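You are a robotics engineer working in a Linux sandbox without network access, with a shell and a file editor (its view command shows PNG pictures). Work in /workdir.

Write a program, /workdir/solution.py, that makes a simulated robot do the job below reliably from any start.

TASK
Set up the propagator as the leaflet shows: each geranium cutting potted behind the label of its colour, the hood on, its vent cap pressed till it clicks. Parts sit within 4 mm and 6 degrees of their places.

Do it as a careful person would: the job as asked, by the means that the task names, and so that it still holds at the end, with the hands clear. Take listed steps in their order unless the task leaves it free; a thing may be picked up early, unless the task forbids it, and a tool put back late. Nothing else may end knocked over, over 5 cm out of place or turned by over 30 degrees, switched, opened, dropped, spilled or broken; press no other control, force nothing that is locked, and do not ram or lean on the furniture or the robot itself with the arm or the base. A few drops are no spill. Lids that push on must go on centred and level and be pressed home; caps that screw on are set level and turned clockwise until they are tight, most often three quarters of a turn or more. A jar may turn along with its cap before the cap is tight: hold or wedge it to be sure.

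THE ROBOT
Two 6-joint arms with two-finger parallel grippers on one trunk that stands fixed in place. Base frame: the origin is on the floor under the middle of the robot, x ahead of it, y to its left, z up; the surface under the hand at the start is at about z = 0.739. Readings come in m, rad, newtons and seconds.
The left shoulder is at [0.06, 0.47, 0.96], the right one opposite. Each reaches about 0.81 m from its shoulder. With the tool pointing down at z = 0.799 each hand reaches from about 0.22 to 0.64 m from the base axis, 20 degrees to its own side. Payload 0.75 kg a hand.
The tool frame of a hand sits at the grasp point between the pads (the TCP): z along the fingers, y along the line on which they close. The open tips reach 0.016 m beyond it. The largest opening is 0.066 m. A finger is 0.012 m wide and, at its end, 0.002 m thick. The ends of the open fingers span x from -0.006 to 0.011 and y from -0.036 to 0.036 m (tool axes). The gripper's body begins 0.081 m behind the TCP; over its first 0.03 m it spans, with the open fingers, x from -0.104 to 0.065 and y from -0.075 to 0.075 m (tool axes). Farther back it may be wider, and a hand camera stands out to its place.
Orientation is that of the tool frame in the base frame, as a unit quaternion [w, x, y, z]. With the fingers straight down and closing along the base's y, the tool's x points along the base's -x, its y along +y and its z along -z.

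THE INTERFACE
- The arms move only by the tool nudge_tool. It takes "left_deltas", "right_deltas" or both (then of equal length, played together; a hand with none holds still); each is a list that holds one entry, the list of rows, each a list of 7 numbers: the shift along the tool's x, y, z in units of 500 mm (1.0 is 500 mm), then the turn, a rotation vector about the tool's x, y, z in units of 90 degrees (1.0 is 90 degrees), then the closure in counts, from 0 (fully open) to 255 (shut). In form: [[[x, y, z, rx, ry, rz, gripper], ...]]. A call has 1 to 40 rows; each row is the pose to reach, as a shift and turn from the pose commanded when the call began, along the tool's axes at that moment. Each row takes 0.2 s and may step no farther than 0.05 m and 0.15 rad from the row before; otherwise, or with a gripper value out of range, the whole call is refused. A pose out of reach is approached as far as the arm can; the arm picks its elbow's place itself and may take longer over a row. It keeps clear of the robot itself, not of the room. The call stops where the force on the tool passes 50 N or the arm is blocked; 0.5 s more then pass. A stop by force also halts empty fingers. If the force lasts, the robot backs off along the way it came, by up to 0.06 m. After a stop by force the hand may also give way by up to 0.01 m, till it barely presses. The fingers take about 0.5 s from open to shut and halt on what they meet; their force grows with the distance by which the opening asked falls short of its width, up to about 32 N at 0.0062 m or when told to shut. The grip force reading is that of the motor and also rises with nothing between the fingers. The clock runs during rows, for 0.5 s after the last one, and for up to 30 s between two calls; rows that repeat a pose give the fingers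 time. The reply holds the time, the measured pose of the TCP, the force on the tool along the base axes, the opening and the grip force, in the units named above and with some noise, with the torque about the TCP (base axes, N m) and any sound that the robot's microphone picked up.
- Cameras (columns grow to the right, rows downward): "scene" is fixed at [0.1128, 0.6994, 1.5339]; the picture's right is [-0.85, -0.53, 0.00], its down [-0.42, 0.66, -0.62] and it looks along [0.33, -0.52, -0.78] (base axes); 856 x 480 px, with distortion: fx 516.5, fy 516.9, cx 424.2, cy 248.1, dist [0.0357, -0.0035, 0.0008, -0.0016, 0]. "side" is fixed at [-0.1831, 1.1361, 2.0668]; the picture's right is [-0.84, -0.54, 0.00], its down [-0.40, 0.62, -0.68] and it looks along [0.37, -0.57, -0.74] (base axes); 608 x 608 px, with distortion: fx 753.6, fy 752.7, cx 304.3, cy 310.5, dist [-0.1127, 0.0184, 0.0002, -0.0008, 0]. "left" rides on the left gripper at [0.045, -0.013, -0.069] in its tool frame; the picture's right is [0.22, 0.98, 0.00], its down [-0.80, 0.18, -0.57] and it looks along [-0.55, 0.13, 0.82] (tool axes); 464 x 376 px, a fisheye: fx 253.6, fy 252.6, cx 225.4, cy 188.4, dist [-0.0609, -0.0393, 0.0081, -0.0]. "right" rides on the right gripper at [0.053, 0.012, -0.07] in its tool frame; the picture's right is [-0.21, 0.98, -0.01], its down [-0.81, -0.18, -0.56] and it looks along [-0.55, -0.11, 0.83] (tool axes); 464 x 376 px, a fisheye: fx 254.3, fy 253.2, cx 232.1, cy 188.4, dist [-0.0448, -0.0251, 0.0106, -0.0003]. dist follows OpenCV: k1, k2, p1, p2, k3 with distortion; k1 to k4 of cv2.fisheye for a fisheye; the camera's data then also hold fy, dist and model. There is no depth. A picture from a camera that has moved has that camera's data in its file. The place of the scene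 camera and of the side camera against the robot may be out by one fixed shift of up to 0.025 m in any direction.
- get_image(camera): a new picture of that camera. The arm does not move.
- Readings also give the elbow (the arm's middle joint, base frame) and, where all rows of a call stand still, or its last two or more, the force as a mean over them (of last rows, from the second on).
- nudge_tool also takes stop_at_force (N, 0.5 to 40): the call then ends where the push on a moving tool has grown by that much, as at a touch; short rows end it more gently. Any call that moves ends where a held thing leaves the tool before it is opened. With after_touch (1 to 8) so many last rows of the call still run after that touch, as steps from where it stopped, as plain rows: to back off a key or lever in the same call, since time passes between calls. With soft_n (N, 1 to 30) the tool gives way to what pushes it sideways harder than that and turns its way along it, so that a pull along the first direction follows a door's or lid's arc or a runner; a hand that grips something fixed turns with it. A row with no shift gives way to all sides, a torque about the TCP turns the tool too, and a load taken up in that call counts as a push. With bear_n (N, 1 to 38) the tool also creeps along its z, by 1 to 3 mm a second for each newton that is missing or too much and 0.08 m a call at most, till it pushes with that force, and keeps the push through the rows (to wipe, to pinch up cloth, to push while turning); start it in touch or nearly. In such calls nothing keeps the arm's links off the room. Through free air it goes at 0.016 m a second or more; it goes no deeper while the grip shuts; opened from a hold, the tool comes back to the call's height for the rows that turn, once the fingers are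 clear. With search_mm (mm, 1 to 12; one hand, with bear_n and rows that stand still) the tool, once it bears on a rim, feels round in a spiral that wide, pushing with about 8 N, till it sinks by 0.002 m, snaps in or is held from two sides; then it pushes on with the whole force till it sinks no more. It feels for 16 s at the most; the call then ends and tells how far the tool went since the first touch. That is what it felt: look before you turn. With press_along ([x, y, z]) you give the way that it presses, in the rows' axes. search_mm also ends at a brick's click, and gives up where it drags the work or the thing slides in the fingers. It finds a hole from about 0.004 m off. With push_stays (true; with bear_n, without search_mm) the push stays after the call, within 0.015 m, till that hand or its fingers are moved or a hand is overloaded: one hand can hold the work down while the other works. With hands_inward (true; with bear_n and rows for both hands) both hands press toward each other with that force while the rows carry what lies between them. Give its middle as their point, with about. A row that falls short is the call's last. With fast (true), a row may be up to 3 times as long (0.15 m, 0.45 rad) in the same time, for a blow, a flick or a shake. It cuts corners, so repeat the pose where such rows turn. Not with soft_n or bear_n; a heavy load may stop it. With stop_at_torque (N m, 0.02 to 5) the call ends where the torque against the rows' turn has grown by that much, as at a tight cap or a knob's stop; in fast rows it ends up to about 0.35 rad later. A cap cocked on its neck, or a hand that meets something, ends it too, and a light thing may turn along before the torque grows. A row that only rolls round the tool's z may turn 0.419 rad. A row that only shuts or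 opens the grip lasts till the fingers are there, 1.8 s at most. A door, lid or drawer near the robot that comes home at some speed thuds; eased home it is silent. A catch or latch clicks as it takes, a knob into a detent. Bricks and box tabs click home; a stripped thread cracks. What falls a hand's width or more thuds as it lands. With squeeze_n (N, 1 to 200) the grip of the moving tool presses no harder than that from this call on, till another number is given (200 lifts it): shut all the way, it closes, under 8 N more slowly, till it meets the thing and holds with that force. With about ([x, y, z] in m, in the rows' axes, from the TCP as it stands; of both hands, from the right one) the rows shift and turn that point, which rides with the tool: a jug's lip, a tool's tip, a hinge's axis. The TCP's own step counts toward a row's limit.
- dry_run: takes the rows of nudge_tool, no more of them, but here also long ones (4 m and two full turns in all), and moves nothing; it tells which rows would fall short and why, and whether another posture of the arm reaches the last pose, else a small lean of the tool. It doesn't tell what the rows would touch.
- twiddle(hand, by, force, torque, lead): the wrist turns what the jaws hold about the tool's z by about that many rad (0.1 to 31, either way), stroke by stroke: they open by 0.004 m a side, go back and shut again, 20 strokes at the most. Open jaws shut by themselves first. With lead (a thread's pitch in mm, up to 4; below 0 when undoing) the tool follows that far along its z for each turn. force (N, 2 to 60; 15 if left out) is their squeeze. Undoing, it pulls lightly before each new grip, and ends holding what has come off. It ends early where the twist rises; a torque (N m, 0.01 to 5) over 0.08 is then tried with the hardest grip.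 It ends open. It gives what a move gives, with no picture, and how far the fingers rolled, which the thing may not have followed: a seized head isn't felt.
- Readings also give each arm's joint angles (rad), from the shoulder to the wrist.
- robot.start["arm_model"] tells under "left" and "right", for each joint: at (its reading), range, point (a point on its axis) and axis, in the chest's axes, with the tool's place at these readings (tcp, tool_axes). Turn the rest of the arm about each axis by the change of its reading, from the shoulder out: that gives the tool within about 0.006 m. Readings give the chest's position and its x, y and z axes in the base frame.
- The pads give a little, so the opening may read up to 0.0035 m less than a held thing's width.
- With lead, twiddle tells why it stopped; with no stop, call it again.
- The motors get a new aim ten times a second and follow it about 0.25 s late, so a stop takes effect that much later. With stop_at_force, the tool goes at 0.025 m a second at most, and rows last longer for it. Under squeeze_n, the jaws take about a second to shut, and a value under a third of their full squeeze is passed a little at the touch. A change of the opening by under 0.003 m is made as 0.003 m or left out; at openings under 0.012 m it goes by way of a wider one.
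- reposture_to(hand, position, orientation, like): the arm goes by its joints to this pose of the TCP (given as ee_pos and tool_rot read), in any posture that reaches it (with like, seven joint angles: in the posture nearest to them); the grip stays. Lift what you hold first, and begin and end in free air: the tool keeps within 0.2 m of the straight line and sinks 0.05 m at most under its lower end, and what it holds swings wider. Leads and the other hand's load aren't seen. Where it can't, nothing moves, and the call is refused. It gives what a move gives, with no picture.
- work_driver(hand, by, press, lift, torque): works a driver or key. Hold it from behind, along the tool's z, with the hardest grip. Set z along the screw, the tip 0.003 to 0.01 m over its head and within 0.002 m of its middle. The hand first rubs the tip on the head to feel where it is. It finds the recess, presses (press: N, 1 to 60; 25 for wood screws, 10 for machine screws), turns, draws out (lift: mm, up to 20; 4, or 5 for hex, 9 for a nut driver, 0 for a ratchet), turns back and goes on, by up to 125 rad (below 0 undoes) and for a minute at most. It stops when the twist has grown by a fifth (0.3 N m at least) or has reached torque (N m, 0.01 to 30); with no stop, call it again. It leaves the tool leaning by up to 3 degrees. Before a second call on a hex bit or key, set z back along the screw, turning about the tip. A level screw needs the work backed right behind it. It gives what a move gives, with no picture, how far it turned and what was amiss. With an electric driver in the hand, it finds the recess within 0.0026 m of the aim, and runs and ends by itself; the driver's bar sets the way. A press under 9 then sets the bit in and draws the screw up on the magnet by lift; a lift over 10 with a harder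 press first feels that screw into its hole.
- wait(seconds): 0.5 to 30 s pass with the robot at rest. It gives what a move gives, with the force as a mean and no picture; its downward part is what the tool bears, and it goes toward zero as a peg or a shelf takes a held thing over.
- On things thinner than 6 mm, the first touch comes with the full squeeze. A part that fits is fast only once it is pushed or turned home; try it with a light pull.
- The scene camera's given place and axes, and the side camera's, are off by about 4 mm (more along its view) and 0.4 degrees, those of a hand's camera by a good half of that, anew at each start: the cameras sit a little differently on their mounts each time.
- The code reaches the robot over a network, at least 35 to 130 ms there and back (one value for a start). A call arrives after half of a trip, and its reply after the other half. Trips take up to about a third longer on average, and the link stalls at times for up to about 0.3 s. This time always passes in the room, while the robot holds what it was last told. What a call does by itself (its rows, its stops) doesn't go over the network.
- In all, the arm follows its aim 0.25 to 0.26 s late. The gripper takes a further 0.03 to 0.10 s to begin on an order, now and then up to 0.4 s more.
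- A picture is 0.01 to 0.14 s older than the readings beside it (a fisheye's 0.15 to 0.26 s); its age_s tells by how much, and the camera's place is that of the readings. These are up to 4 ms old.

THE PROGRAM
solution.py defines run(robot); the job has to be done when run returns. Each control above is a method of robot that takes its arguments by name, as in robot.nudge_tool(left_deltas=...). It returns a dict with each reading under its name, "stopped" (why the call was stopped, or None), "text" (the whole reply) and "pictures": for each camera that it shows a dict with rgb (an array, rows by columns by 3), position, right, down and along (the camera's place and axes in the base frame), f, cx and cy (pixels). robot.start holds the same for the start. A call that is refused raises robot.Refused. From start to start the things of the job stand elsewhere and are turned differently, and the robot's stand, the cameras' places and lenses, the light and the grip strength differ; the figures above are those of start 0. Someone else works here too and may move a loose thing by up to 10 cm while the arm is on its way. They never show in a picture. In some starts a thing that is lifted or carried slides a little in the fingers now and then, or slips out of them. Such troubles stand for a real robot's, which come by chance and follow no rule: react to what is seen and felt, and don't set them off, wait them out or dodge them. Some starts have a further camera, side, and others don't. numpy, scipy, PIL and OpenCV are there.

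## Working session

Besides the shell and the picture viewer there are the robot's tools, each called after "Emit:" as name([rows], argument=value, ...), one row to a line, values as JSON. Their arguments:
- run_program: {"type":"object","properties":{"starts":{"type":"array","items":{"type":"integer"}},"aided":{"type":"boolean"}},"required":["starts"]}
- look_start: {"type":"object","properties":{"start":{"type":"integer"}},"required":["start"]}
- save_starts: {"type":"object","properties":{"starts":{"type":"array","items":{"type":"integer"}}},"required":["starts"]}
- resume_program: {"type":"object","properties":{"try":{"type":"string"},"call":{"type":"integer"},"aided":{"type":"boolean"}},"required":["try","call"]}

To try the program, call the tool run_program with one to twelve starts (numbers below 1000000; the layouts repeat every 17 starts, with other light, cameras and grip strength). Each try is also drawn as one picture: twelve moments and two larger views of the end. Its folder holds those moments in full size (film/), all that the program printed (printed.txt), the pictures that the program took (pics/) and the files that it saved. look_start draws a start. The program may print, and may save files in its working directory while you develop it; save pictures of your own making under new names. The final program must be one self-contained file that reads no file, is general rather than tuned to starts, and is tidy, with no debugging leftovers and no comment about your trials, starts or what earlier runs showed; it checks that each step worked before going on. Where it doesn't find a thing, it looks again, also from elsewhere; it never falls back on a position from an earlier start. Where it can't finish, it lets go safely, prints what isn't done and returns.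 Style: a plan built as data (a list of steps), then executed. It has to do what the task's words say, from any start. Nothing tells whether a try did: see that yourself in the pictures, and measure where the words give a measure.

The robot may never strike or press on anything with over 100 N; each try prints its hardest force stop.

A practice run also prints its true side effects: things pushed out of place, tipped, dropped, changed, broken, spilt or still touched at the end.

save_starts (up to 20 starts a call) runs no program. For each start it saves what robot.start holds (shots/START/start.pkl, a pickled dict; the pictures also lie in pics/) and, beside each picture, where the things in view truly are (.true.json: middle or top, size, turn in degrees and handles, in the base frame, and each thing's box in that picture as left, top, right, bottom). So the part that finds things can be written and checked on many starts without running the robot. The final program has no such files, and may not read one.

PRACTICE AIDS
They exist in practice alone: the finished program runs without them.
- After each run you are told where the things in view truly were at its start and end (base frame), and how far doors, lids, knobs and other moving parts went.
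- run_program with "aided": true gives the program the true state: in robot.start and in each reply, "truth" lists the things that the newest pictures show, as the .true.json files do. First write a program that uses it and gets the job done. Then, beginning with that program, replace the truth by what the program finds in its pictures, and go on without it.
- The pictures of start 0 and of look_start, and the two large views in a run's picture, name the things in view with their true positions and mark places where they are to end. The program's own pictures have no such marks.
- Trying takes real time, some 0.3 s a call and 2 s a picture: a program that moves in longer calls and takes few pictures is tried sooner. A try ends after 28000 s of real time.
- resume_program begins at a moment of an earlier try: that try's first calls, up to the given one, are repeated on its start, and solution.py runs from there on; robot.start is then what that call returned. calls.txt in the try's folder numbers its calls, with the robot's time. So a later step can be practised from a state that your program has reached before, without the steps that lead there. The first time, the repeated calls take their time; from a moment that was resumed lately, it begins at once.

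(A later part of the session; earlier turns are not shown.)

```bash
cd /workdir && cat src/50_arm.py src/55_scene.py
```

```text
# ---------------------------------------------------------------- the arms

UPPER_ARM, FOREARM, HAND = np.array([0.05955, 0, 0.3]), 0.3, 0.1997
JOINT_RANGE = np.array([[-3.0, -1.0, 0.36, -2.9, 0.2, -3.0], [3.0, 1.21, 2.9, 2.9, 2.17, 3.0]])
FINGERTIP = np.array([4.1, 0, 15.85]) * MM
WIDEST = 66 * MM
ROW_TIME, TURN_RATE = 0.2, 0.65
BRISK, STEADY, GENTLE = 0.2, 0.07, 0.025

FINGERS = {side: finger_shape(side) for side in (-1, 1)}
HAND_SHAPE = Shape(0, [box("hand", (-35, 40), (-75, 75), (-150, -81)), box("hand", (-106, -30), (-30, 30), (-150, -81)),
                    box("hand", (30, 68), (-32, 32), (-115, -62)), box("hand", (-35, 35), (-45, 45), (-235, -150))])
LINK_SHAPES = (Shape(0, [box("hand", (-30, 85), (-55, 55), (-60, 335))]), Shape(0, [box("hand", (-30, 30), (-50, 50), (0, 310))]))


def links_of(joints):
    """Poses of upper arm, forearm and tool, seen from the shoulder."""
    upper = turn(Z * joints[0]) @ turn(Y * joints[1])
    fore = upper @ pose(UPPER_ARM, rotation(Y * joints[2]))
    wrist = fore @ pose(Z * FOREARM, rotation(Z * joints[3]) @ rotation(Y * joints[4]))
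    return upper, fore, wrist @ pose(Z * HAND, rotation(Z * joints[5]))


def joints_of(tool):
    """Joint angles, elbow up, for a tool pose seen from the shoulder. Out of reach, the arm is stretched."""
    wrist = tool[:3, 3] - tool[:3, 2] * HAND
    upper, crook = np.linalg.norm(UPPER_ARM), math.atan2(UPPER_ARM[0], UPPER_ARM[2])
    bend = math.acos(np.clip((wrist @ wrist - upper ** 2 - FOREARM ** 2) / (2 * upper * FOREARM), -1, 1))
    swing = math.atan2(wrist[1], wrist[0])
    lift = (math.atan2(math.hypot(*wrist[:2]), wrist[2]) - crook
            - math.atan2(FOREARM * math.sin(bend), upper + FOREARM * math.cos(bend)))
    rest = (rotation(Z * swing) @ rotation(Y * (lift + bend + crook))).T @ tool[:3, :3]
    return np.array([swing, lift, bend + crook, math.atan2(rest[1, 2], rest[0, 2]), lean(rest),
                     math.atan2(rest[2, 1], -rest[2, 0])])


def hand_pose(fingertip, yaw, pitch=0.0):
    """The tool with its fingertips at a point: pointing down, tilted by pitch toward the direction yaw."""
    return pose(fingertip, rotation(Z * yaw) @ rotation(Y * (math.pi - pitch))) @ pose(-FINGERTIP)


def in_mm(frame):
    return frame @ np.diag([MM, MM, MM, 1])


def hand_parts(tool, gap):
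    return [(HAND_SHAPE, in_mm(tool))] + [(FINGERS[side], in_mm(tool @ pose(Y * side * gap / 2))) for side in FINGERS]


def paced(path, speed):
    """Poses one row apart along a path, easing in and out."""
    clock = np.cumsum([0] + [max(far / speed, angle / TURN_RATE, 1e-6) for far, angle in map(gap_between, path, path[1:])])
    strides = np.ones(math.ceil(clock[-1] / ROW_TIME) + 1)
    strides[[0, -1]] = 0.6, 0.4
    places = np.interp(np.cumsum(strides) / strides.sum() * clock[-1], clock, np.arange(len(path))) - 1e-9
    return [blend(path[int(place)], path[int(place) + 1], place % 1) for place in places]


class Trouble(Exception):
    """A step went wrong in a way that calls for a fresh look."""


class Arm:
    """Moves a hand to true poses: it allows for the believed calibration and for the lag of its soft joints."""

    def __init__(self, world, robot, side):
        self.world, self.robot, self.side = world, robot, side
        self.belief = belief = world.belief
        start = robot.start
        self.outward = 1 if side == "left" else -1
        self.shoulder = pose(np.add(start["chest position"], start["arm_model"][side]["point"][1]))
        self.stand = belief.add(spread([6, 6, 1], 0.2))
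        self.offsets = belief.add(np.array([0.8, 0.5, 0.5, 3, 2.5, 3.5]) * DEG)
        self.jitter = belief.add(np.zeros(6))
        self.mount = belief.add(spread([1.8, 1.8, 3], 0.25))
        self.closure, self.held = 0, None
        self._read(start)
        self.command = self.shoulder @ links_of(self.joints)[2]
        self.command_known = False
        self.lag = np.zeros((2, 6))
        self.direction = np.zeros(6)
        self.aim = self.joints

        self.lens = inverse(self.command) @ Picture(side, start["pictures"][side]).told
        self.tool = Frame(belief, np.r_[self.stand, self.offsets, self.jitter], lambda state: self._links(state)[2])
        self.camera = Frame(belief, np.r_[self.tool.index, self.mount],
                            lambda state: self.tool.at(state) @ self.lens @ twist(state[self.mount]))
        self.fingers = [Thing(world, f"{side} finger", FINGERS[way], scaled=False) for way in FINGERS]
        for finger, way in zip(self.fingers, FINGERS):
            jaw = Frame(belief, self.tool.index, lambda state, way=way: self.tool.at(state) @ pose(Y * way * self.gap / 2))
            finger.put(jaw, np.eye(4), spread([0, 0.1, 0], 0))

    def _read(self, reply):
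        mirror = np.array([-1, 1, 1, -1, 1, -1]) if self.side == "left" else 1
        self.joints = np.delete(reply[f"{self.side}_joint angles"], 2) * mirror
        self.gap = reply[f"{self.side}_finger_gap"]
        self.force = np.array(reply[f"{self.side}_ft_force"])
        self.belief.reset(self.jitter, np.full(6, 0.0008))
        return reply

    def _links(self, state):
        shoulder = self.shoulder @ twist(state[self.stand])
        return [shoulder @ link for link in links_of(self.joints + state[self.offsets] + state[self.jitter])]

    def parts(self):
        return list(zip((*LINK_SHAPES, HAND_SHAPE), map(in_mm, self._links(self.belief.mean))))

    def joints_for(self, tool):
        state = self.belief.mean
        return joints_of(inverse(self.shoulder @ twist(state[self.stand])) @ tool) - state[self.offsets]

    def leeway(self, tool):
        """How far, in rad, the joints stay from their limits at this pose: negative where it is out of reach."""
        joints = self.joints_for(tool)
        return min((joints - JOINT_RANGE[0]).min(), (JOINT_RANGE[1] - joints).min())

    def drawn_in(self, tool):
        """The pose, brought toward the shoulder as far as the arm's length requires."""
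        inward = pose(unit((self.shoulder[:3, 3] - tool[:3, 3]) * [1, 1, 0]) * 3 * MM)
        for _ in range(100):
            joints = self.joints_for(tool)
            if joints[2] > JOINT_RANGE[0, 2] and joints[1] < JOINT_RANGE[1, 1]:
                break
            tool = inward @ tool
        return tool

    def _command_for(self, joints):
        """The pose to ask for so that the joints, which sag and rub, come to rest at these angles."""
        self.direction = np.clip(self.direction + (joints - self.aim) / 0.0015, -1, 1)
        self.aim = joints
        reach = np.linalg.norm(moved(links_of(joints)[1], Z * FOREARM)[:2])
        sag = np.array([0, -4 - 45 * reach, -7, 0, 0, 0]) / 1000
        friction = np.array([2.5, 6 + 23 * reach, 4, 2, 2, 2.5]) / 1000
        learnt = self.lag.mean(0) + self.direction * (self.lag[1] - self.lag[0]) / 2
        asked = joints + sag + friction * self.direction + learnt
        return self.shoulder @ links_of(np.clip(asked, JOINT_RANGE[0] - 0.03, JOINT_RANGE[1] + 0.01))[2]

    def _learn(self):
        miss = np.clip(self.aim - self.joints, -0.03, 0.03)
        shares = np.full((2, 6), 0.75)
        shares[int(self.direction[1] < 0), 1] = 0.2
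        self.lag = np.clip(self.lag + shares * miss, -0.06, 0.06)
        self.aim = self.aim - 0.75 * miss

    def send(self, commands, **options):
        """Play commanded poses, one a row."""
        poses = []
        for before, after in zip([self.command, *commands], commands):
            far, angle = gap_between(before, after)
            count = max(1, math.ceil(far / 0.049), math.ceil(angle / 0.148))
            poses += [blend(before, after, (number + 1) / count) for number in range(count)]
        for first in range(0, len(poses), 20):
            steps = [inverse(self.command) @ each for each in poses[first:first + 20]]
            rows = [[*(step[:3, 3] / 0.5).tolist(), *(rotation_vector(step) / (90 * DEG)).tolist(), self.closure]
                    for step in steps]
            reply = self._read(self.robot.nudge_tool(**{f"{self.side}_deltas": [rows]}, **options))
            self.command = poses[first + len(steps) - 1]
            if reply["stopped"]:
                self.command_known = False
                self.command = self._command_for(self.joints)
                break
        return reply

    def follow(self, path, speed=STEADY, touching=False):
        """Move the tool along true poses. In free air, what it falls short by is allowed for from then on."""
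        commands = [self._command_for(self.joints_for(self.drawn_in(tool))) for tool in paced([self.tool.pose, *path], speed)]
        reply = self.send(commands + commands[-1:])
        if reply["stopped"]:
            raise Trouble(f"the {self.side} arm was stopped: {reply['stopped']}")
        if not touching:
            self._learn()

    def travel(self, goal):
        """Rise above everything on the table, swing over and come down to the goal."""
        start = self.tool.pose
        if not self.command_known:
            self.follow([self._aloft(start)])
            self._renew_command()
            start = self.tool.pose
        self.follow([*map(self._aloft, self._swing(start, goal)), goal], BRISK)

    def _swing(self, start, goal):
        """Poses that carry the wrist round the shoulder and turn the hand the way that its last joint allows."""
        ends = [moved(tool, -Z * HAND) - self.shoulder[:3, 3] for tool in (start, goal)]
        polar = np.array([[math.atan2(y, x), math.hypot(x, y), z] for x, y, z in ends])
        change = self.joints_for(goal) - self.joints_for(start)
        axes = goal[:3, :3] @ start[:3, :3].T
        rough = change[0] - change[5]
        yaw = rough + wrapped(math.atan2(axes[1, 0] - axes[0, 1], axes[0, 0] + axes[1, 1]) - rough)
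        tilt = rotation_vector(rotation(-Z * yaw) @ axes)
        for share in np.linspace(0, 1, 13):
            angle, radius, height = polar[0] + share * (polar[1] - polar[0])
            wrist = self.shoulder[:3, 3] + [radius * math.cos(angle), radius * math.sin(angle), height]
            yield pose(wrist, rotation(Z * yaw * share) @ rotation(tilt * share) @ start[:3, :3]) @ pose(Z * HAND)

    def _aloft(self, tool):
        parts = hand_parts(tool, self.gap)
        if self.held:
            parts.append((self.held.shape, tool @ inverse(self.tool.pose) @ self.held.model))
        lowest = min(moved(model, shape.corners)[:, 2].min() for shape, model in parts)
        return raised(tool, max(0.0, self.world.ceiling() - lowest))

    def _renew_command(self):
        """After a stop the commanded pose is unknown: set it afresh, where the hand is."""
        x, y, z, w = Rotation.from_matrix(self.command[:3, :3]).as_quat().tolist()
        self.lag[:] = 0
        self._read(self.robot.reposture_to(hand=self.side, position=self.command[:3, 3].tolist(), orientation=[w, x, y, z]))
        self.command_known = True

    def view(self, point, swerve=0.0, pitch=0.0, distance=0.3):
        """A tool pose from which the hand's camera faces a point. swerve turns it from the shoulder's line of sight."""
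        x, y, _ = point - self.shoulder[:3, 3]
        tool = hand_pose((0, 0, 0), math.atan2(y, x) + swerve, pitch)
        return self.drawn_in(self._aloft(pose(point - moved(tool @ self.lens, Z * distance)) @ tool))

    def park(self):
        spot = self.shoulder[:3, 3] + [0.25, 0.2 * self.outward, 0.04]
        goal = hand_pose(spot, 30 * DEG * self.outward)
        if gap_between(self.tool.pose, goal)[0] > 0.06:
            self.travel(goal)

    def open_to(self, gap):
        closure = round(255 * max(0.0, 1 - gap / WIDEST))
        if closure != self.closure:
            self.closure = closure
            self.send([self.command])

    def shut(self, squeeze):
        self.closure = 255
        self.send([self.command], squeeze_n=squeeze)


# ---------------------------------------------------------------- the table and what is on it

TABLE_HEIGHT = 0.739
LEAFLET_ORDER = ("red", "white", "pink", "purple")  # from the robot's left to its right
WELL_SEEN = 0.5


@dataclass(frozen=True)
class Grip:
    """Where the fingertips hold a thing (mm), the hand's yaw against it, and the width between the pads."""
    point: tuple
    yaw: float
    width: float
    opening: float


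@dataclass(frozen=True)
class Kind:
    """How a kind of part is handled. Heights are mm above its seat."""
    grips: tuple
    turns: int  # how many turns about its upright axis leave it the same
    squeeze: float
    entry: float  # where it can first touch what takes it
    release: float
    play: float  # how far off it may be at the entry


ROUND = 24
BASE = Kind((), 2, 0, 0, 0, 0)
GRID = Kind(tuple(Grip((0, 12, 1.5), yaw * DEG, 20, 36) for yaw in (90, -90)), 1, 25, 19, 1, 0.7)
POT = Kind((Grip((0, 0, 43), 0, 56, 66),), ROUND, 12, 29, 3, 2.0)
CUTTING = Kind((Grip((0, 0, 33.5), 0, 39, 62),), ROUND, 4, 48, 16, 2.0)
LABEL = Kind((Grip((0, 0, 50), 0, 3, 22),), 2, 20, 29, 10, 0.35)
HOOD = Kind(tuple(Grip((0, 0, 103), yaw * DEG, 48, 64) for yaw in (90, -90)), 1, 32, 7, 0, 1.2)
CAP = Kind((Grip((0, 0, 10), 0, 31, 48),), ROUND, 20, 8, 4, 0.6)


class Part(Thing):
    def __init__(self, world, name, shape, kind):
        super().__init__(world, name, shape)
        self.kind = kind

    def turns(self):
        return [turn(Z * angle) for angle in np.linspace(0, 2 * math.pi, self.kind.turns, endpoint=False)]

    def shift_to(self, parent, uncertainty):
        """Let the part ride on another parent, just where it is."""
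        local = inverse(parent.pose) @ self.pose
        local[:3, 3] /= self.world.size if isinstance(parent, Thing) else 1
        self.put(parent, local, self._observable(uncertainty))

    def doubt(self, uncertainty):
        self.belief.loosen(self.own, self._observable(uncertainty))

    def _observable(self, uncertainty):
        return uncertainty * np.r_[np.ones(5), self.kind.turns != ROUND]


class World:
    def __init__(self, robot):
        self.robot = robot
        self.belief = belief = Belief()
        self.size_index = belief.add([0.03], 0.98)[0]
        height = belief.add([0.012], TABLE_HEIGHT)
        self.table = Frame(belief, height, lambda state: pose(Z * state[height]))
        self.arms = {side: Arm(self, robot, side) for side in ("left", "right")}
        self.cameras = {name: self.arms[name].camera if name in self.arms else self._fixed_camera(Picture(name, data))
                        for name, data in robot.start["pictures"].items()}
        kit = [("base", base_shape(), BASE), ("grid", grid_shape(), GRID), ("hood", hood_shape(), HOOD),
               ("cap", cap_shape(), CAP)]
        for colour in LEAFLET_ORDER:
            kit += [(f"{colour} pot", pot_shape(), POT), (f"{colour} cutting", cutting_shape(colour), CUTTING),
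                    (f"{colour} label", label_shape(colour), LABEL)]
        self.parts = {name: Part(self, name, shape, kind) for name, shape, kind in kit}

    def _fixed_camera(self, picture):
        error = self.belief.add(spread(13, 0.5))
        return Frame(self.belief, error, lambda state: picture.told @ twist(state[error]))

    @property
    def size(self):
        return self.belief.mean[self.size_index]

    def known(self):
        return [part for part in self.parts.values() if part.parent]

    def placed(self):
        return self.known() + [finger for arm in self.arms.values() for finger in arm.fingers]

    def screens(self, camera):
        return [part for side, arm in self.arms.items() if side != camera for part in arm.parts()]

    def standing(self):
        return [part for part in self.known() if all(part is not arm.held for arm in self.arms.values())]

    def obstacles(self, *exempt):
        return [(part.shape, part.model) for part in self.standing() if part not in exempt]

    def ceiling(self):
        """A height that clears everything on the table."""
        tops = [moved(model, shape.corners)[:, 2].max() for shape, model in self.obstacles()]
        return max([self.table.pose[2, 3] + 0.115, *tops]) + 0.025

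    def picture(self, camera):
        return Picture(camera, self.robot.get_image(camera=camera)["pictures"][camera])

    def fit(self, picture, things):
        """Fit things together, leaving out those that the picture doesn't bear out. Gives each one's support."""
        fit = Fit(self, picture, things).search().refine()
        support = dict(fit.support)
        if min(support.values(), default=1) < WELL_SEEN:
            fit.keep([thing for thing in support if support[thing] >= WELL_SEEN]).refine((2.5, 2))
        if fit.edges:
            fit.accept()
        return support

    def look(self, camera, *doubted):
        """Update the belief from a new picture: first by the things at rest, then each doubted one by itself."""
        picture = self.picture(camera)
        support = self.fit(picture, [part for part in self.standing() if part not in doubted])
        for thing in doubted:
            support.update(self.fit(picture, [thing]))
        return support
```

```bash
cd /workdir && cat src/70_handling.py src/75_worker.py dev.py ex5.py lg.sh
```

```text
# ---------------------------------------------------------------- choosing how to hold and carry a part

PITCHES = np.array([0, 7, -7, 14, -14, 21, -21, 28, -28, 34, 40, 45, 50, 55]) * DEG


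@dataclass
class Seat:
    """Where a part belongs: on which parent, and at what place on it (mm)."""
    parent: object
    place: tuple

    def pose(self, world):
        return self.parent.pose @ pose(np.array(self.place) * MM * (world.size if isinstance(self.parent, Thing) else 1))


@dataclass
class Hold:
    cost: float
    arm: Arm
    grip: Grip
    tool: np.ndarray  # in the part's frame


def awkwardness(arm, tool, gap, obstacles):
    """The cost of a tool pose: tilt, nearness to the joints' limits and to other things. Infinite if it can't be had."""
    leeway = min(arm.leeway(tool), arm.leeway(raised(tool, 0.06)))
    if leeway < 0.02:
        return math.inf
    parts = hand_parts(tool, gap)
    room = clearance(parts, obstacles)
    room = min(room, (moved(parts[0][1], HAND_SHAPE.corners)[:, 2].min() - arm.world.table.pose[2, 3]) / MM)
    if room < 1.5:
        return math.inf
    tilt = math.pi - lean(tool)
    return ((tilt / 0.4) ** 2 + (max(0.0, 0.25 - leeway) / 0.12) ** 2 + (6 / room) ** 2
            + 0.04 * arm.joints_for(tool)[5] ** 2)


def choose_hold(world, part, start, seat, arms):
    """The easiest way for one of these arms to take a part at a pose and let it go over a seat."""
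    obstacles = world.obstacles(part, seat.parent)
    goal = raised(seat.pose(world), part.kind.release * MM)
    best = Hold(math.inf, None, None, None)
    for pitch, arm, grip in itertools.product(PITCHES, arms, part.kind.grips):
        if (pitch / 0.4) ** 2 >= best.cost:
            continue
        plain = hand_pose(np.array(grip.point) * MM * world.size, grip.yaw, pitch)
        tools = [each @ plain for each in part.turns()]
        leaving = min(awkwardness(arm, goal @ tool, (grip.width + 7) * MM, obstacles) for tool in tools)
        for tool in tools if leaving < best.cost else ():
            cost = leaving + awkwardness(arm, start @ tool, grip.opening * MM, obstacles)
            if cost < best.cost:
                best = Hold(cost, arm, grip, tool)
    return best


# ---------------------------------------------------------------- taking and seating parts

ON_TABLE = np.array([1, 1, 0, 0, 0, 1])


class Worker:
    def __init__(self, world):
        self.world = world

    def call(self, arm):
        """Give this arm the table to itself."""
        for other in self.world.arms.values():
            if other is not arm:
                other.park()

    def calibrate(self, arm):
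        world = self.world
        self.call(arm)
        middle = (world.parts["base"].middle + world.parts["grid"].middle) / 2 + Y * 0.1 * arm.outward
        for swerve, pitch in ((0, 0), (55, -10), (-55, 10), (0, -20)):
            arm.travel(arm.view(middle, swerve * DEG, pitch * DEG))
            world.look(arm.side)
        world.look(arm.side, *arm.fingers)

    def take(self, part, hold):
        world, arm = self.world, hold.arm
        self.call(arm)
        arm.open_to(hold.grip.opening * MM)
        for back, move, doubt in ((70, arm.travel, 4), (22, arm.follow, 1)):
            move([part.pose @ hold.tool @ pose(-Z * back * MM)] if back < 50 else part.pose @ hold.tool @ pose(-Z * back * MM))
            part.doubt(spread(doubt, doubt) * ON_TABLE)
            if world.look(arm.side, part).get(part, 0) < WELL_SEEN:
                raise Trouble(f"the {part.name} is not where it was")
        for back in (9, 0):
            arm.follow([part.pose @ hold.tool @ pose(-Z * back * MM)], GENTLE)
        arm.shut(part.kind.squeeze)
        if abs(arm.gap / MM - hold.grip.width * world.size) > 6:
            raise Trouble(f"the fingers missed the {part.name}")
        arm.held = part
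        part.put(arm.tool, inverse(hold.tool), np.zeros(6))
        part.doubt(spread(2.5, 3))
        arm.follow([raised(arm.tool.pose, 0.05)])
        world.look(arm.side, *[part] * (part.kind is not CUTTING))

    def tool_for(self, arm, goal):
        return goal @ inverse(arm.held.pose) @ arm.tool.pose

    def misfit(self, part, goal):
        """How far, in mm, the foot of a part is beside its goal: at its worst corner, along and across."""
        foot = part.shape.corners[part.shape.corners[:, 2] < 1] * MM * self.world.size
        if part.kind.turns == ROUND:
            foot = np.zeros((1, 3))
        return np.abs(moved(inverse(goal) @ part.pose, foot) - foot)[:, :2].max() / MM

    def set_down(self, part, hold, seat):
        world, arm, kind = self.world, hold.arm, part.kind
        obstacles = world.obstacles(part, seat.parent)
        facing = min(part.turns(), key=lambda each: awkwardness(
            arm, self.tool_for(arm, raised(seat.pose(world), kind.release * MM) @ each), arm.gap + 7 * MM, obstacles))

        def above(height):
            return self.tool_for(arm, raised(seat.pose(world), height * MM * world.size) @ facing)

        watched = [part] * (kind is not CUTTING)
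        arm.travel(above(kind.entry + 30))
        part.doubt(spread(1, 1))
        world.look(arm.side, *watched)
        for height in (12, 6, 4, 3, 2.5, 2, 2, 2):
            arm.follow([above(kind.entry + height)], GENTLE)
            part.doubt(spread(0.1, 0.1))
            world.look(arm.side, *watched)
            if self.misfit(part, seat.pose(world) @ facing) < kind.play and height < 7:
                break
        arm.follow([above(kind.entry - 4)], GENTLE, touching=True)
        part.doubt(spread(1, 1))
        world.look(arm.side, *watched)
        self.misfit(part, seat.pose(world) @ facing)
        arm.follow([above(kind.release)], GENTLE, touching=True)
        arm.open_to(arm.gap + 9 * MM)
        arm.held = None
        part.put(seat.parent, pose(np.array(seat.place) * MM) @ facing, np.zeros(6))
        part.doubt(spread(3, 3))
        world.parts["base"].doubt(spread(1.5, 0.5) * ON_TABLE)
        arm.follow([raised(arm.tool.pose, 0.07)])
        arm.open_to(WIDEST)
        world.look(arm.side, part)



# ================= development harness (not part of the final program)
import pickle, time, os, traceback
np.set_printoptions(precision=1, suppress=True, linewidth=220)
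_LOG = open("log.txt", "w", buffering=1)
class Rec:
    def __init__(s, robot):
        s.r, s.start, s.Refused, s.n, s.pics, s.t, s.truth, s.calls = robot, robot.start, robot.Refused, 0, 0, 0.0, robot.start.get("truth"), []
    def __getattr__(s, name):
        def call(**kw):
            s.n += 1
            r = getattr(s.r, name)(**kw)
            s.t = r.get("t", s.t)
            if name == "get_image": s.pics += 1; s.truth = r.get("truth")
            else:
                x = [l for l in r.get("text", "").split("\n") if l and not l.startswith(("left_", "right_", "chest", "t:", "truth", "left joints", "right joints"))]
                if x: log("   TEXT", name, " | ".join(x)[:400])
            s.calls.append((name, kw, {k: v for k, v in r.items() if k != "pictures"}))
            return r
        return call
REC = None
def log(*a): print("%3d %5.1f" % (REC.n, REC.t), *a, file=_LOG)
def six(T): return np.r_[T[:3, 3] / MM, rotation_vector(T) / DEG]
def wdiff(a, b): return np.r_[(a[:3, 3] - b[:3, 3]) / MM, rotation_vector(a[:3, :3] @ b[:3, :3].T) / DEG]
def true_of(part):
    w = part.name.split()
    c = [t for t in REC.truth or [] if t["name"].endswith(w[-1]) and (len(w) == 1 or w[1] == "pot" or t["name"].startswith(w[0]))]
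    return min(c, key=lambda t: np.linalg.norm(t["centre"] - part.middle)) if c else None
def terr(part):
    t = true_of(part) if isinstance(part, Part) and part.parent else None
    if not t: return ""
    return "err%s yaw%.0f tilt %.0f/%s" % ((part.middle - t["centre"]) / MM, 0 if part.kind.turns == ROUND else wrapped(heading(part.pose) / DEG - t["yaw"], 180), lean(part.pose) / DEG, t.get("tilt"))
def snapshot(w):
    return dict(mean=w.belief.mean.copy(), cov=w.belief.cov.copy(),
                parts={k: (None if p.parent is None else "table" if p.parent is w.table else getattr(p.parent, "name", None) or [s for s, a in w.arms.items() if a.tool is p.parent][0], p.local.copy()) for k, p in w.parts.items()},
                arms={s: dict(held=a.held and a.held.name, **{k: np.copy(v) if isinstance(v, np.ndarray) else v for k, v in vars(a).items() if isinstance(v, (np.ndarray, float, int, bool))}) for s, a in w.arms.items()})
def restore(w, s):
    w.belief.mean, w.belief.cov = s["mean"].copy(), np.array(s["cov"], float)
    for k, (par, local) in s["parts"].items():
        w.parts[k].parent = None if par is None else w.table if par == "table" else w.arms[par].tool if par in w.arms else w.parts[par]; w.parts[k].local = local
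    for side, d in s["arms"].items():
        vars(w.arms[side]).update(d); w.arms[side].held = d["held"] and w.parts[d["held"]]
SNAPS = {}
def wrap(cls, name):
    def deco(f):
        old = getattr(cls, name)
        setattr(cls, name, lambda self, *a, **k: f(old, self, *a, **k))
    return deco
@wrap(World, "picture")
def _(old, w, camera):
    p = old(w, camera); s = snapshot(w); s["cov"] = s["cov"].astype(np.float32); SNAPS[REC.pics] = [camera, s, None]; return p
@wrap(World, "look")
def _(old, w, camera, *doubted, **k):
    t = time.process_time(); sup = old(w, camera, *doubted, **k); s = snapshot(w); del s["cov"]; SNAPS[REC.pics][2] = s
    log("look#%d" % REC.pics, camera, "n%d" % len(sup), "weak", {t.name: round(float(v), 2) for t, v in sup.items() if v < 0.6 and t not in doubted},
        *["| %s %.2f %s" % (d.name, sup.get(d, -1), terr(d)) for d in doubted], "%.1fs" % (time.process_time() - t))
    return sup
@wrap(Arm, "follow")
def _(old, a, path, *args, **k):
    try: return old(a, path, *args, **k)
    finally: log("  move", a.side[0], (moved(path[-1], FINGERTIP) - a.world.table.pose[:3, 3]) / MM, "miss", wdiff(a.tool.pose, path[-1]), "F", a.force)
@wrap(Arm, "shut")
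def _(old, a, *args, **k):
    old(a, *args, **k); log("  shut gap %.1f" % (a.gap / MM))
@wrap(Worker, "misfit")
def _(old, k, part, goal):
    m = old(k, part, goal); log("  misfit %.2f" % m, six(inverse(goal) @ part.pose)); return m
def refind(w, part):
    w.picture("scene"); t = true_of(part); log("REFIND", t)
    part.put(w.table, pose([*t["centre"][:2], 0.0055 * ("label" in part.name)], rotation(Z * t["yaw"] * DEG)), np.zeros(6))
def init_from_truth(w):
    T = REC.start["truth"]; dice = np.random.default_rng(0); pots = iter(LEAFLET_ORDER)
    for t in sorted(T, key=lambda t: -t["centre"][1]):
        n = t["name"].split()
        k = next(pots) + " pot" if n[-1] == "pot" else n[0] + " " + n[-1] if n[-1] in ("cutting", "label") else n[-1]
        yaw = t["yaw"] if k != "base" else wrapped(t["yaw"] + 90, 180) - 90
        w.parts[k].put(w.table, pose([*(t["centre"][:2] + dice.normal(0, .002, 2)), 0.0055 * ("label" in k)], rotation(Z * yaw * DEG)), np.zeros(6))
        w.parts[k].doubt(spread(4, 2) * ON_TABLE)
def dev_run(robot, body):
    global REC
    REC = Rec(robot)
    try: body(REC)
    except Exception:
        log(traceback.format_exc()); print(traceback.format_exc()[-300:])
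    finally:
        pickle.dump(dict(start=START[0] if START else robot.start, snaps=SNAPS, calls=REC.calls, checks=CHECKS), open("dev.pkl", "wb"))
CHECKS, START = {}, []
def checkpoint(w, name):
    CHECKS[name] = snapshot(w); log("=== CHECKPOINT", name)
def resumed(run, name):
    d = pickle.load(open(f"/workdir/runs/{run}/dev.pkl", "rb")); REC.start = d["start"]; START.append(d["start"])
    w = World(REC); restore(w, d["checks"][name]); return w
XS = dict(zip(LEAFLET_ORDER, 68 * (np.arange(4) - 1.5)))
def steps(P):
    R=LEAFLET_ORDER[::-1]
    return [('grid',Seat(P['base'],(0,0,28)))]+[(c+' pot',Seat(P['grid'],(XS[c],12,-21))) for c in R]+[(c+' cutting',Seat(P[c+' pot'],(0,0,4.5))) for c in XS]+[(c+' label',Seat(P['grid'],(XS[c],-37,-21))) for c in R]+[('hood',Seat(P['base'],(0,0,40))),('cap',Seat(P['hood'],(90,0,88)))]
def go(w,k,todo):
    P=w.parts
    for n,s in todo:
        checkpoint(w,n)
        for _ in range(2):
            h=choose_hold(w,P[n],P[n].pose,s,w.arms.values()); log(n,round(h.cost,1),h.arm and (h.arm.side,round(180-lean(h.tool)/DEG)))
            if not h.arm: break
            try: k.take(P[n],h); k.set_down(P[n],h,s); log('SEAT',n,six(inverse(s.pose(w))@P[n].pose)[:3],round(lean(P[n].pose)/DEG)); break
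            except Trouble as e: log('TROUBLE',e); h.arm.open_to(WIDEST); h.arm.held=None; h.arm.park(); refind(w,P[n])
def body(robot):
    w=World(robot); k=Worker(w); init_from_truth(w); P=w.parts
    for a in w.arms.values(): a.park()
    w.look('scene')
    for s in('right','left'): k.calibrate(w.arms[s])
    go(w,k,steps(P)); checkpoint(w,'press')
def run(robot): dev_run(robot,body)
#!/bin/bash
# lg.sh RUN "from" "to" [grep]
sed 's/  */ /g' /workdir/runs/$1*/log.txt | awk -v a="CHECKPOINT $2" -v b="CHECKPOINT $3" 'index($0,a){s=1} s&&index($0,b)&&!index($0,a){exit} s' | grep -E "${4:-.}" | cut -c1-${5:-170}
```

```bash
cd /workdir && cat see.py ed.py fake.py off.py t4.py; ls runs shots | head -80
```

```text
from off import *
_s=open('/workdir/dev.py').read(); exec(_s[_s.index('def six('):_s.index('SNAPS = {}')])
class Run:
    def __init__(s,run):
        s.dir=glob.glob(f'/workdir/runs/{run}*')[0]; s.d=pickle.load(open(s.dir+'/dev.pkl','rb')); s.start=s.d['start']; s.w=World(s)
        s.files=sorted(f for f in glob.glob(s.dir+'/pics/*.png') if not os.path.basename(f).startswith('000'))
        s.truths=[c[2].get('truth') for c in s.d['calls'] if c[0]=='get_image']
    def pic(s,n,after=False):
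        cam,a,b=s.d['snaps'][n]; f=s.files[n-1]; assert cam in f,(f,cam); j=json.load(open(f[:-4]+'.json')); j['rgb']=cv2.imread(f)[:,:,::-1].copy()
        restore(s.w,{**b,'cov':a['cov']} if after and b else a); return Picture(cam,j)
if __name__=='__main__':
    r=Run(sys.argv[1]); ims=[]
    for a in sys.argv[4:]:
        raw=a.endswith('r'); p=r.pic(int(a.rstrip('r')),True); f=Fit(r.w,p,[] if raw else r.w.known())
        for e,px,_ in f._project(): fo,c=e.locate(px,2); e.weight=e.share*(c>0)*(np.linalg.norm(fo-px,axis=1)<1.2)
        ims.append(draw(f,float(sys.argv[3])))
    mont(ims,int(sys.argv[2]),labels=sys.argv[4:])
def sub(f,*pairs):
    f='/workdir/'+f; s=open(f).read()
    for a,b in zip(pairs[::2],pairs[1::2]):
        assert s.count(a)==1,(f,s.count(a),a[:70]); s=s.replace(a,b)
    open(f,'w').write(s)
def between(f,a,b,new):
    f='/workdir/'+f; s=open(f).read(); i=s.index(a); j=s.index(b,i+1) if b else len(s); open(f,'w').write(s[:i]+new+s[j:])
from off import *
class FakeRobot:
    def __init__(s,n): s.start=pickle.load(open(f'/workdir/shots/{n}/start.pkl','rb'))
def truth_of(n):
    T={}
    for f in glob.glob(f'/workdir/shots/{n}/pics/*.true.json'):
        for t in json.load(open(f))['things']: T[(t['name'],*t['centre'])]=t
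    return list(T.values())
def names(truth):
    out={}; pots=sorted([t for t in truth if 'clay' in t['name']],key=lambda t:t['centre'][1])
    for c,t in zip(LEAFLET_ORDER,pots): out[c+' pot']=t
    for t in truth:
        w=t['name'].split()
        if w[-1] in('cutting','label'): out[w[0]+' '+w[-1]]=t
        elif w[-1] in('base','grid','hood','cap'): out[w[-1]]=t
    return out
def true_world(n):
    w=World(FakeRobot(n)); N=names(truth_of(n)); w.belief.mean[w.size_index]=N['base']['size'][0]/.292; w.belief.mean[w.table.index]=N['base']['foot_top_z'][0]
    for k,t in N.items():
        T=footT(t); T[2,3]=0.0055*('label' in k)
        if k=='base' and T[1,0]>0: T=T@turn(Z*np.pi)
        w.parts[k].put(w.table,T,np.zeros(6))
    return w
import pickle,json,sys,glob,time,os
os.environ.setdefault('OMP_NUM_THREADS','1'); os.environ.setdefault('OPENBLAS_NUM_THREADS','1')
for f in sorted(glob.glob('/workdir/src/*.py')): exec(compile(open(f).read(),f,'exec'))
from mont import mont
np.set_printoptions(precision=3,suppress=True,linewidth=200)
def footT(t):
    T=turn(Z*t['yaw']*DEG); T[:3,3]=[*t['centre'][:2],t['foot_top_z'][0]]; return T
def draw(fit,z=2,found=False):
    im=cv2.resize(fit.picture.rgb[:,:,::-1],None,fx=z,fy=z,interpolation=cv2.INTER_CUBIC)
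    im=(255*(im/255.)**0.8).astype(np.uint8)
    for e,px,_ in fit._project():
        w=getattr(e,'weight',e.share)/e.share
        for p,ww in zip(px,w): cv2.circle(im,tuple(int(round(v)) for v in ((p+.5)*z-.5)*8),9,(0,255,0) if ww>0.25 else (0,0,255),-1,cv2.LINE_AA,3)
    return im
from fake import *
for n in range(17):
    w=true_world(n); P=w.parts; t=time.time()
    xs=dict(zip(LEAFLET_ORDER,65.72*(np.arange(4)-1.5))); R=LEAFLET_ORDER[::-1]
    st=[('grid',Seat(P['base'],(0,0,28.8)))]+[(c+' pot',Seat(P['grid'],(xs[c],11.7,-20.2))) for c in R]+[(c+' cutting',Seat(P[c+' pot'],(0,0,5))) for c in xs]+[(c+' label',Seat(P['grid'],(xs[c],-35.7,-20.2))) for c in R]+[('hood',Seat(P['base'],(0,0,39.4))),('cap',Seat(P['hood'],(87,0,86)))]
    o=[]
    for k,s in st:
        p=P[k]
        if p.parent:
            h=choose_hold(w,p,p.pose,raised(s.pose(w),p.kind.release*MM),w.arms.values())
            o.append('%s%2d/%-2.0f'%(h.arm.side[0],round(180-lean(h.tool)/DEG),h.cost) if h.arm else '  --  ')
        else: o.append('  ??  ')
        p.put(s.parent,pose(np.array(s.place)*MM),np.zeros(6))
    print('%2d'%n,o[0],'|',*o[1:5],'|',*o[5:9],'|',*o[9:13],'|',*o[13:],'%.0fs'%(time.time()-t))
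runs:
002_start0
003_start14
003_start15
003_start2
004_start3
006_start0
007_start0
008_start0
009_start11
009_start6
010_start0
010_start11

shots:
0
1
10
100006
10005
1026
107
11
12
123456
13
14
15
16
17
2
200001
20002
2030
3
35
4
5
500001
50008
5006
53
6
654321
7
700007
71
8
89
9
900013
999999
```

```bash
cd /workdir && ./lg.sh 010_start0 "grid" "purple pot" ; ./lg.sh 010_start0 "purple label" "pink label"; ./lg.sh 010_start0 "hood" "press"
```

```text
 27 47.2 === CHECKPOINT grid
 27 47.2 grid 0.1 ('left', 0)
 29 51.0 move l [395.3 169. 71.4] miss [ 0.4 -0.1 1.9 0.1 -0. 0.1] F [ 1.6 -1. 2.8]
 30 51.0 look#12 left n6 weak {} | grid 1.00 err[-1.2 -0.1 0.7] yaw1 tilt 0/0 0.2s
 31 53.0 move l [395.3 169.9 23.4] miss [ 0.9 -0.5 0.5 0.1 -0.1 -0.1] F [ 1.4 -2. 3.5]
 32 53.0 look#13 left n3 weak {} | grid 1.00 err[-1.3 -0.3 1.1] yaw0 tilt 0/0 0.1s
 33 54.8 move l [395.2 169.6 10.4] miss [ 0.2 1.6 -0.8 0.2 -0. 0.3] F [ 0.8 -0.9 4. ]
 34 56.1 move l [395.2 169.6 1.4] miss [-1.6 -0.1 -0.3 -0.2 0.3 -0.2] F [-2.6 2.3 2.8]
 35 57.5 shut gap 17.6
 36 59.3 move l [394.5 168.3 51.1] miss [-3.5 0.9 -6. 0.3 0.8 -0.2] F [-0.4 0.1 -6.6]
 37 59.3 look#14 left n3 weak {} | grid 0.98 err[-2.1 0.5 1. ] yaw0 tilt 0/0 0.1s
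 38 62.2 move l [530.5 178.8 73.9] miss [ 0.5 2.3 -0.1 0.1 -0.1 0.2] F [-6.9 3.6 -0.2]
 39 62.2 look#15 left n2 weak {'hood': 0.59} | grid 1.00 err[-2. 0.4 3.6] yaw-0 tilt 0/0 0.1s
 40 64.1 move l [530.5 178.8 56.8] miss [ 0.4 -1.9 0.6 -0. -0.3 -0. ] F [-1.5 -0.1 1.6]
 41 64.1 look#16 left n3 weak {} | grid 0.97 err[-1.2 0.2 2.9] yaw-0 tilt 0/0 0.1s
 41 64.1 misfit 1.73 [ 1.7 0.3 30. 0.3 -0. -0. ]
 42 65.7 move l [530.6 178.8 51.1] miss [-0.5 -0.1 -1.3 0.2 0.1 -0.1] F [-2.9 2.4 0.6]
 43 65.7 look#17 left n3 weak {} | grid 0.96 err[-1.9 -0.1 2.8] yaw-0 tilt 0/0 0.1s
 43 65.7 misfit 0.58 [-0. -0.3 22.8 -0.1 0.2 -0.1]
 44 67.2 move l [530.6 178.8 41.6] miss [0.7 0.5 0.5 0.2 0.1 0. ] F [ 1.4 -1.1 2. ]
 45 67.2 look#18 left n3 weak {} | grid 0.98 err[-1.7 0.4 2.3] yaw-0 tilt 0/0 0.1s
 45 67.2 misfit 0.88 [-0.5 0.9 15.2 -0.1 0.1 0. ]
 46 69.0 move l [530.5 178.7 28.2] miss [ 1.5 0.1 6.7 -0.1 -0.3 0. ] F [-0.7 0.9 7.5]
 48 71.9 move l [531.1 179.2 100.7] miss [ 0.3 1. 0.6 -0.1 0. 0. ] F [-0.9 0.6 -4. ]
 50 72.9 look#19 left n4 weak {} | grid 0.98 err[-0.9 -0.6 2.7] yaw-0 tilt 7/7 0.1s
 50 72.9 SEAT grid [0.6 3.5 7. ] 7
267 385.3 === CHECKPOINT purple label
267 385.3 purple label 0.8 ('left', 0)
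269 391.9 move r [ 310.1 -670. 260.1] miss [ 2.5 -7.8 1.3 -1.2 1.4 -0.2] F [ 7. -4.7 1.2]
271 399.4 move l [592.5 517.9 123. ] miss [-0.4 2.2 -2.4 -0.1 0.4 0.1] F [0.9 0.5 3. ]
272 399.4 look#97 left n5 weak {'hood': 0.5, 'white label': 0.41, 'pink label': 0.54} | purple label 0.75 err[ 0.3 -0.2 0.8] yaw-1 tilt 0/0 0.2s
273 401.5 move l [592.3 517.8 75. ] miss [ 0.7 0.2 1.1 -0.1 0. -0.4] F [2.3 0.2 3.2]
274 401.5 look#98 left n5 weak {'white label': 0.3} | purple label 0.85 err[-0.1 -0.4 0.8] yaw-1 tilt 0/0 0.2s
275 403.3 move l [591.9 517.6 62. ] miss [-0.4 -0.1 0.2 0.1 0.1 -0.1] F [3.4 1.1 3.2]
276 404.6 move l [591.9 517.6 53. ] miss [-0.3 -1. -0.7 0. -0. -0.1] F [ 2.8 -0.4 3.6]
277 406.9 shut gap 2.0
278 408.7 move l [591. 516.1 100.1] miss [-0.5 -0.9 -4.3 -0.3 0.3 -0.1] F [-1.2 -0.9 -4.2]
279 408.7 look#99 left n2 weak {} | purple label 1.00 err[-0.1 -1.6 -2.2] yaw-0 tilt 1/1 0.1s
280 413.1 move l [486.7 79.2 112.2] miss [-0.5 -0.3 2. -0. -0. 0.7] F [ 2.5 -1.6 3.5]
281 413.1 look#100 left n6 weak {'hood': 0.58} | purple label 0.67 err[-0.2 -1.8 -1.9] yaw0 tilt 7/7 0.1s
282 415.1 move l [486.4 79.2 95.1] miss [-0.3 0.6 -0.9 0.2 0.1 -0.3] F [-2.3 1.5 2.6]
283 415.1 look#101 left n6 weak {'hood': 0.6} | purple label 0.67 err[-0.2 -1.8 -1.5] yaw0 tilt 7/7 0.1s
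283 415.1 misfit 4.07 [ 0.9 -4. 37.2 0.1 -0.3 -0.3]
284 416.4 move l [486.3 79.3 89.4] miss [-0.1 0.1 -2.7 0.1 0. 0. ] F [ 2.8 -3.3 2. ]
285 416.4 look#102 left n6 weak {} | purple label 0.67 err[-0.1 -2.3 -2.4] yaw-0 tilt 7/7 0.1s
285 416.4 misfit 3.34 [ 0.4 -3.3 30.3 0. -0.2 0. ]
286 417.8 move l [486.3 79.3 87.5] miss [-0.9 -0. -2.3 0. 0.1 0. ] F [-3. 2.2 -0.1]
287 417.8 look#103 left n6 weak {} | purple label 0.67 err[ 0.1 -2.5 -2. ] yaw-0 tilt 7/7 0.1s
287 417.8 misfit 2.30 [ 0.1 -2.3 28.8 0.1 -0. 0.1]
288 419.3 move l [486.4 79.2 86.6] miss [ 0.5 0.3 0.7 -0. 0. -0. ] F [-8.9 9.7 -0.3]
289 419.3 look#104 left n6 weak {} | purple label 0.73 err[-0.5 -2.6 -2.8] yaw1 tilt 7/7 0.1s
289 419.3 misfit 4.08 [-0.1 -4.1 30.8 0. 0.1 -0. ]
290 420.8 move l [486.3 79.3 86.2] miss [-0.3 0.4 -2.7 -0.2 0.1 -0. ] F [-2.3 2.7 0.3]
291 420.8 look#105 left n6 weak {} | purple label 0.67 err[ 0. -2.2 -2.4] yaw1 tilt 7/7 0.1s
291 420.8 misfit 3.17 [ 0.3 -3.2 27.3 0. 0.2 -0. ]
292 422.2 move l [486.3 79.3 85.7] miss [-0.3 1.1 -0.5 0.1 0.2 -0. ] F [-8.6 9.7 -0.5]
293 422.2 look#106 left n6 weak {} | purple label 0.67 err[ 0.5 -2.4 -2.2] yaw1 tilt 7/7 0.1s
293 422.2 misfit 2.70 [ 1.3 -2.7 28.6 0.2 -0.2 -0. ]
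294 423.5 move l [486.3 79.3 85.7] miss [ 0.5 0.9 1. 0.1 -0. 0.1] F [-5. 6.5 1.1]
295 423.5 look#107 left n6 weak {'base': 0.56} | purple label 0.71 err[ 0.3 -2.1 -2.3] yaw1 tilt 7/7 0.1s
295 423.5 misfit 3.80 [ 0.5 -3.8 30.3 -0. -0.1 0.1]
296 424.9 move l [486.3 79.4 85.7] miss [-0.3 -1.7 1.7 -0.1 -0.2 0. ] F [ 1. -0.3 1.9]
297 424.9 look#108 left n6 weak {} | purple label 0.64 err[ 0.6 -2. -2.2] yaw-0 tilt 7/7 0.1s
297 424.9 misfit 3.22 [-1.4 -3.2 30.5 -0.2 0. 0.1]
298 426.4 move l [486.3 79.3 80. ] miss [ 0.9 -0.4 3.6 -0.3 -0.3 -0.2] F [-3.6 2. 1. ]
299 426.4 look#109 left n6 weak {} | purple label 0.70 err[ 0. -2.2 -2. ] yaw0 tilt 7/7 0.1s
299 426.4 misfit 4.27 [-0.7 -4.2 26.6 -0.4 0.3 -0.2]
300 428.4 move l [486.4 79.3 65.8] miss [ 4.1 -2. 15. -1.1 -1. 0.3] F [ 2.6 -4. 16.4]
302 431.4 move l [488.8 78.8 138.6] miss [ 1. 0.8 1.5 -0.2 -0.1 -0.1] F [ 0.1 0.5 -4.4]
304 432.5 look#110 left n9 weak {'hood': 0.47} | purple label 0.00 err[ 94.4 -19.3 37.1] yaw3 tilt 7/90 0.3s
304 432.5 SEAT purple label [0. 0. 0.] 7
409 547.7 === CHECKPOINT hood
409 547.7 hood 9.8 ('left', 45)
411 552.7 move l [627.5 97.8 147.3] miss [-1. 2.1 -2.7 -0.1 0.5 0.5] F [-9.1 9.2 0.6]
412 552.7 look#153 left n2 weak {'white cutting': 0.4} | hood 0.52 err[ 0.3 -0.5 0.4] yaw1 tilt 0/0 0.1s
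413 554.6 move l [664.8 97.3 113.3] miss [-0.3 -0.8 -0.1 0.1 0.3 -0.3] F [-12.9 12.2 1.4]
414 554.6 look#154 left n1 weak {} | hood 0.48 err[ 0.3 -0.5 0.4] yaw1 tilt 0/0 0.1s
414 554.6 TROUBLE the hood is not where it was
417 561.3 move l [310.1 670. 260. ] miss [ 1.3 2.3 2.1 0.8 -0.3 0.3] F [6.2 4.9 0.5]
418 561.3 REFIND {'name': 'clear hood', 'centre': [0.68, 0.097, 0.794], 'size': [0.278, 0.108, 0.109], 'yaw': -94.0, 'tilt': 0, 'foot_top_z': [0.739, 0.848]}
418 561.3 hood 9.5 ('left', 45)
421 567.5 move l [630.6 100.5 147.3] miss [-2.3 2. -1.6 0.5 0.3 0.1] F [-9.4 9.6 0.7]
422 567.5 look#156 left n1 weak {} | hood 0.53 err[ 0.5 -1. 0.4] yaw1 tilt 0/0 0.1s
423 569.5 move l [664.9 96.9 113.3] miss [ 0.9 1.4 -2. 0.1 0. -0.1] F [-12.8 11.5 0.6]
424 569.5 look#157 left n1 weak {} | hood 0.44 err[ 0.5 -1. 0.4] yaw1 tilt 0/0 0.1s
424 569.5 TROUBLE the hood is not where it was
427 576.2 move l [310.1 670. 260. ] miss [ 2.3 1.4 7.7 0.7 -0.9 -0.4] F [7. 4.4 1.1]
428 576.2 REFIND {'name': 'clear hood', 'centre': [0.68, 0.097, 0.794], 'size': [0.278, 0.108, 0.109], 'yaw': -94.0, 'tilt': 0, 'foot_top_z': [0.739, 0.848]}
428 576.2 === CHECKPOINT cap
428 576.2 cap inf None
```

View /workdir/start0/pics/000_scene.png

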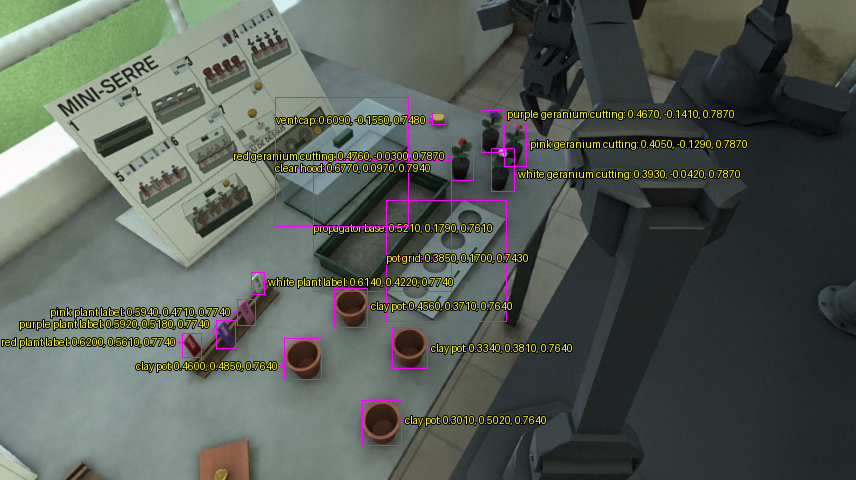

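```bash
cd /workdir && ./lg.sh 010_start11 "red cutting" "purple label" 'CHECK|shut|TEXT|TROUBLE|REFIND|SEAT|cutting [0-9]+\.[0-9] ' 230; ./lg.sh 010_start0 "red label" "hood" 'move|misfit|SEAT|look' | tail -14; ls runs/010_start11
```

```text
193 240.7 === CHECKPOINT red cutting
193 240.7 red cutting 0.2 ('left', 0)
196 244.8 TROUBLE the red cutting is not where it was
199 251.6 REFIND {'name': 'red geranium cutting', 'centre': [0.345, 0.097, 0.792], 'size': [0.045, 0.043, 0.094], 'yaw': -58.0, 'tilt': 0, 'foot_top_z': [0.745, 0.839]}
199 251.6 red cutting 0.2 ('left', 0)
207 265.8 shut gap 36.2
234 291.8 SEAT red cutting [0. 0. 0.] 2
234 291.8 === CHECKPOINT white cutting
234 291.8 white cutting 1.5 ('left', 14)
238 299.1 TROUBLE the white cutting is not where it was
242 309.0 REFIND {'name': 'white geranium cutting', 'centre': [0.464, -0.004, 0.792], 'size': [0.046, 0.044, 0.094], 'yaw': -7.0, 'tilt': 0, 'foot_top_z': [0.745, 0.839]}
242 309.0 white cutting 1.5 ('left', 14)
246 318.9 TROUBLE the white cutting is not where it was
250 329.2 REFIND {'name': 'white geranium cutting', 'centre': [0.464, -0.004, 0.792], 'size': [0.046, 0.044, 0.094], 'yaw': -7.0, 'tilt': 0, 'foot_top_z': [0.745, 0.839]}
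250 329.2 === CHECKPOINT pink cutting
250 329.2 pink cutting 0.9 ('left', 14)
259 344.8 shut gap 35.0
282 367.2 TEXT nudge_tool stopped in row 4 (left hand): the held thing left the tool; the commanded pose is now the measured one
282 367.2 TROUBLE the left arm was stopped: stopped in row 4 (left hand): the held thing left the tool; the commanded pose is now the measured one
288 377.7 REFIND {'name': 'pink geranium cutting', 'centre': [0.444, 0.226, 0.801], 'size': [0.044, 0.044, 0.094], 'yaw': 178.0, 'tilt': 82, 'foot_top_z': [0.766, 0.836]}
288 377.7 === CHECKPOINT purple cutting
288 377.7 purple cutting 0.8 ('left', 7)
297 394.5 shut gap 36.5
302 402.2 TEXT nudge_tool stopped in row 7 (left hand): the held thing left the tool; the commanded pose is now the measured one
302 402.2 TROUBLE the left arm was stopped: stopped in row 7 (left hand): the held thing left the tool; the commanded pose is now the measured one
308 412.5 REFIND {'name': 'purple geranium cutting', 'centre': [0.333, 0.164, 0.766], 'size': [0.044, 0.046, 0.094], 'yaw': -71.0, 'tilt': 83, 'foot_top_z': [0.731, 0.801]}
308 412.5 purple cutting 0.4 ('left', 0)
311 418.4 TROUBLE the purple cutting is not where it was
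314 424.6 REFIND {'name': 'purple geranium cutting', 'centre': [0.333, 0.164, 0.766], 'size': [0.044, 0.046, 0.094], 'yaw': -71.0, 'tilt': 83, 'foot_top_z': [0.731, 0.801]}
398 537.5 misfit 2.87 [ 1.6 -2.8 28. 0.1 -0.3 -0.1]
399 538.9 move l [488.2 270.2 85.7] miss [ 0.5 -0.2 1. -0.1 -0.3 0.1] F [ 8.5 -4.2 -3. ]
400 538.9 look#149 left n5 weak {} | red label 0.71 err[ 0.2 -2.9 -2. ] yaw1 tilt 7/7 0.1s
400 538.9 misfit 4.83 [-0.5 -4.8 30.4 -0.3 0.1 0.1]
401 540.2 move l [488.2 270.2 85.8] miss [ 0.6 -1. 1. -0.3 -0.3 0.1] F [ 0.8 -1.1 -0.2]
402 540.2 look#150 left n5 weak {} | red label 0.71 err[ 0.3 -2.6 -2. ] yaw1 tilt 7/7 0.1s
402 540.2 misfit 4.88 [-1.2 -4.9 30.3 -0.3 0.3 0.2]
403 541.8 move l [488.1 270.1 80.1] miss [-0.5 -0.1 0.8 -0.1 0.1 0. ] F [ 0.1 -1.2 4. ]
404 541.8 look#151 left n5 weak {} | red label 1.00 err[ 0.5 -2.6 -1.4] yaw1 tilt 7/7 0.1s
404 541.8 misfit 2.11 [-0.1 -2.1 24.2 0.2 0.1 0.1]
405 543.6 move l [488.1 270.1 65.9] miss [ 3.7 -0.9 14.2 -0.4 -1.1 0.2] F [-6.1 3.7 19. ]
407 546.5 move l [488.2 270.9 136. ] miss [-0.9 0.4 -2.4 0.2 0.1 -0.3] F [ 0.3 0. -5.9]
409 547.7 look#152 left n13 weak {'white pot': 0.31, 'white label': 0.34, 'pink label': 0.0, 'purple label': 0.0} | red label 0.95 err[-1.5 -0.2 2.3] yaw-1 tilt 9/10 0.3s
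409 547.7 SEAT red label [-0.1 0.1 0.1] 9
calls.txt
dev.pkl
film
film.png
log.txt
pics
printed.txt
solution.py
```

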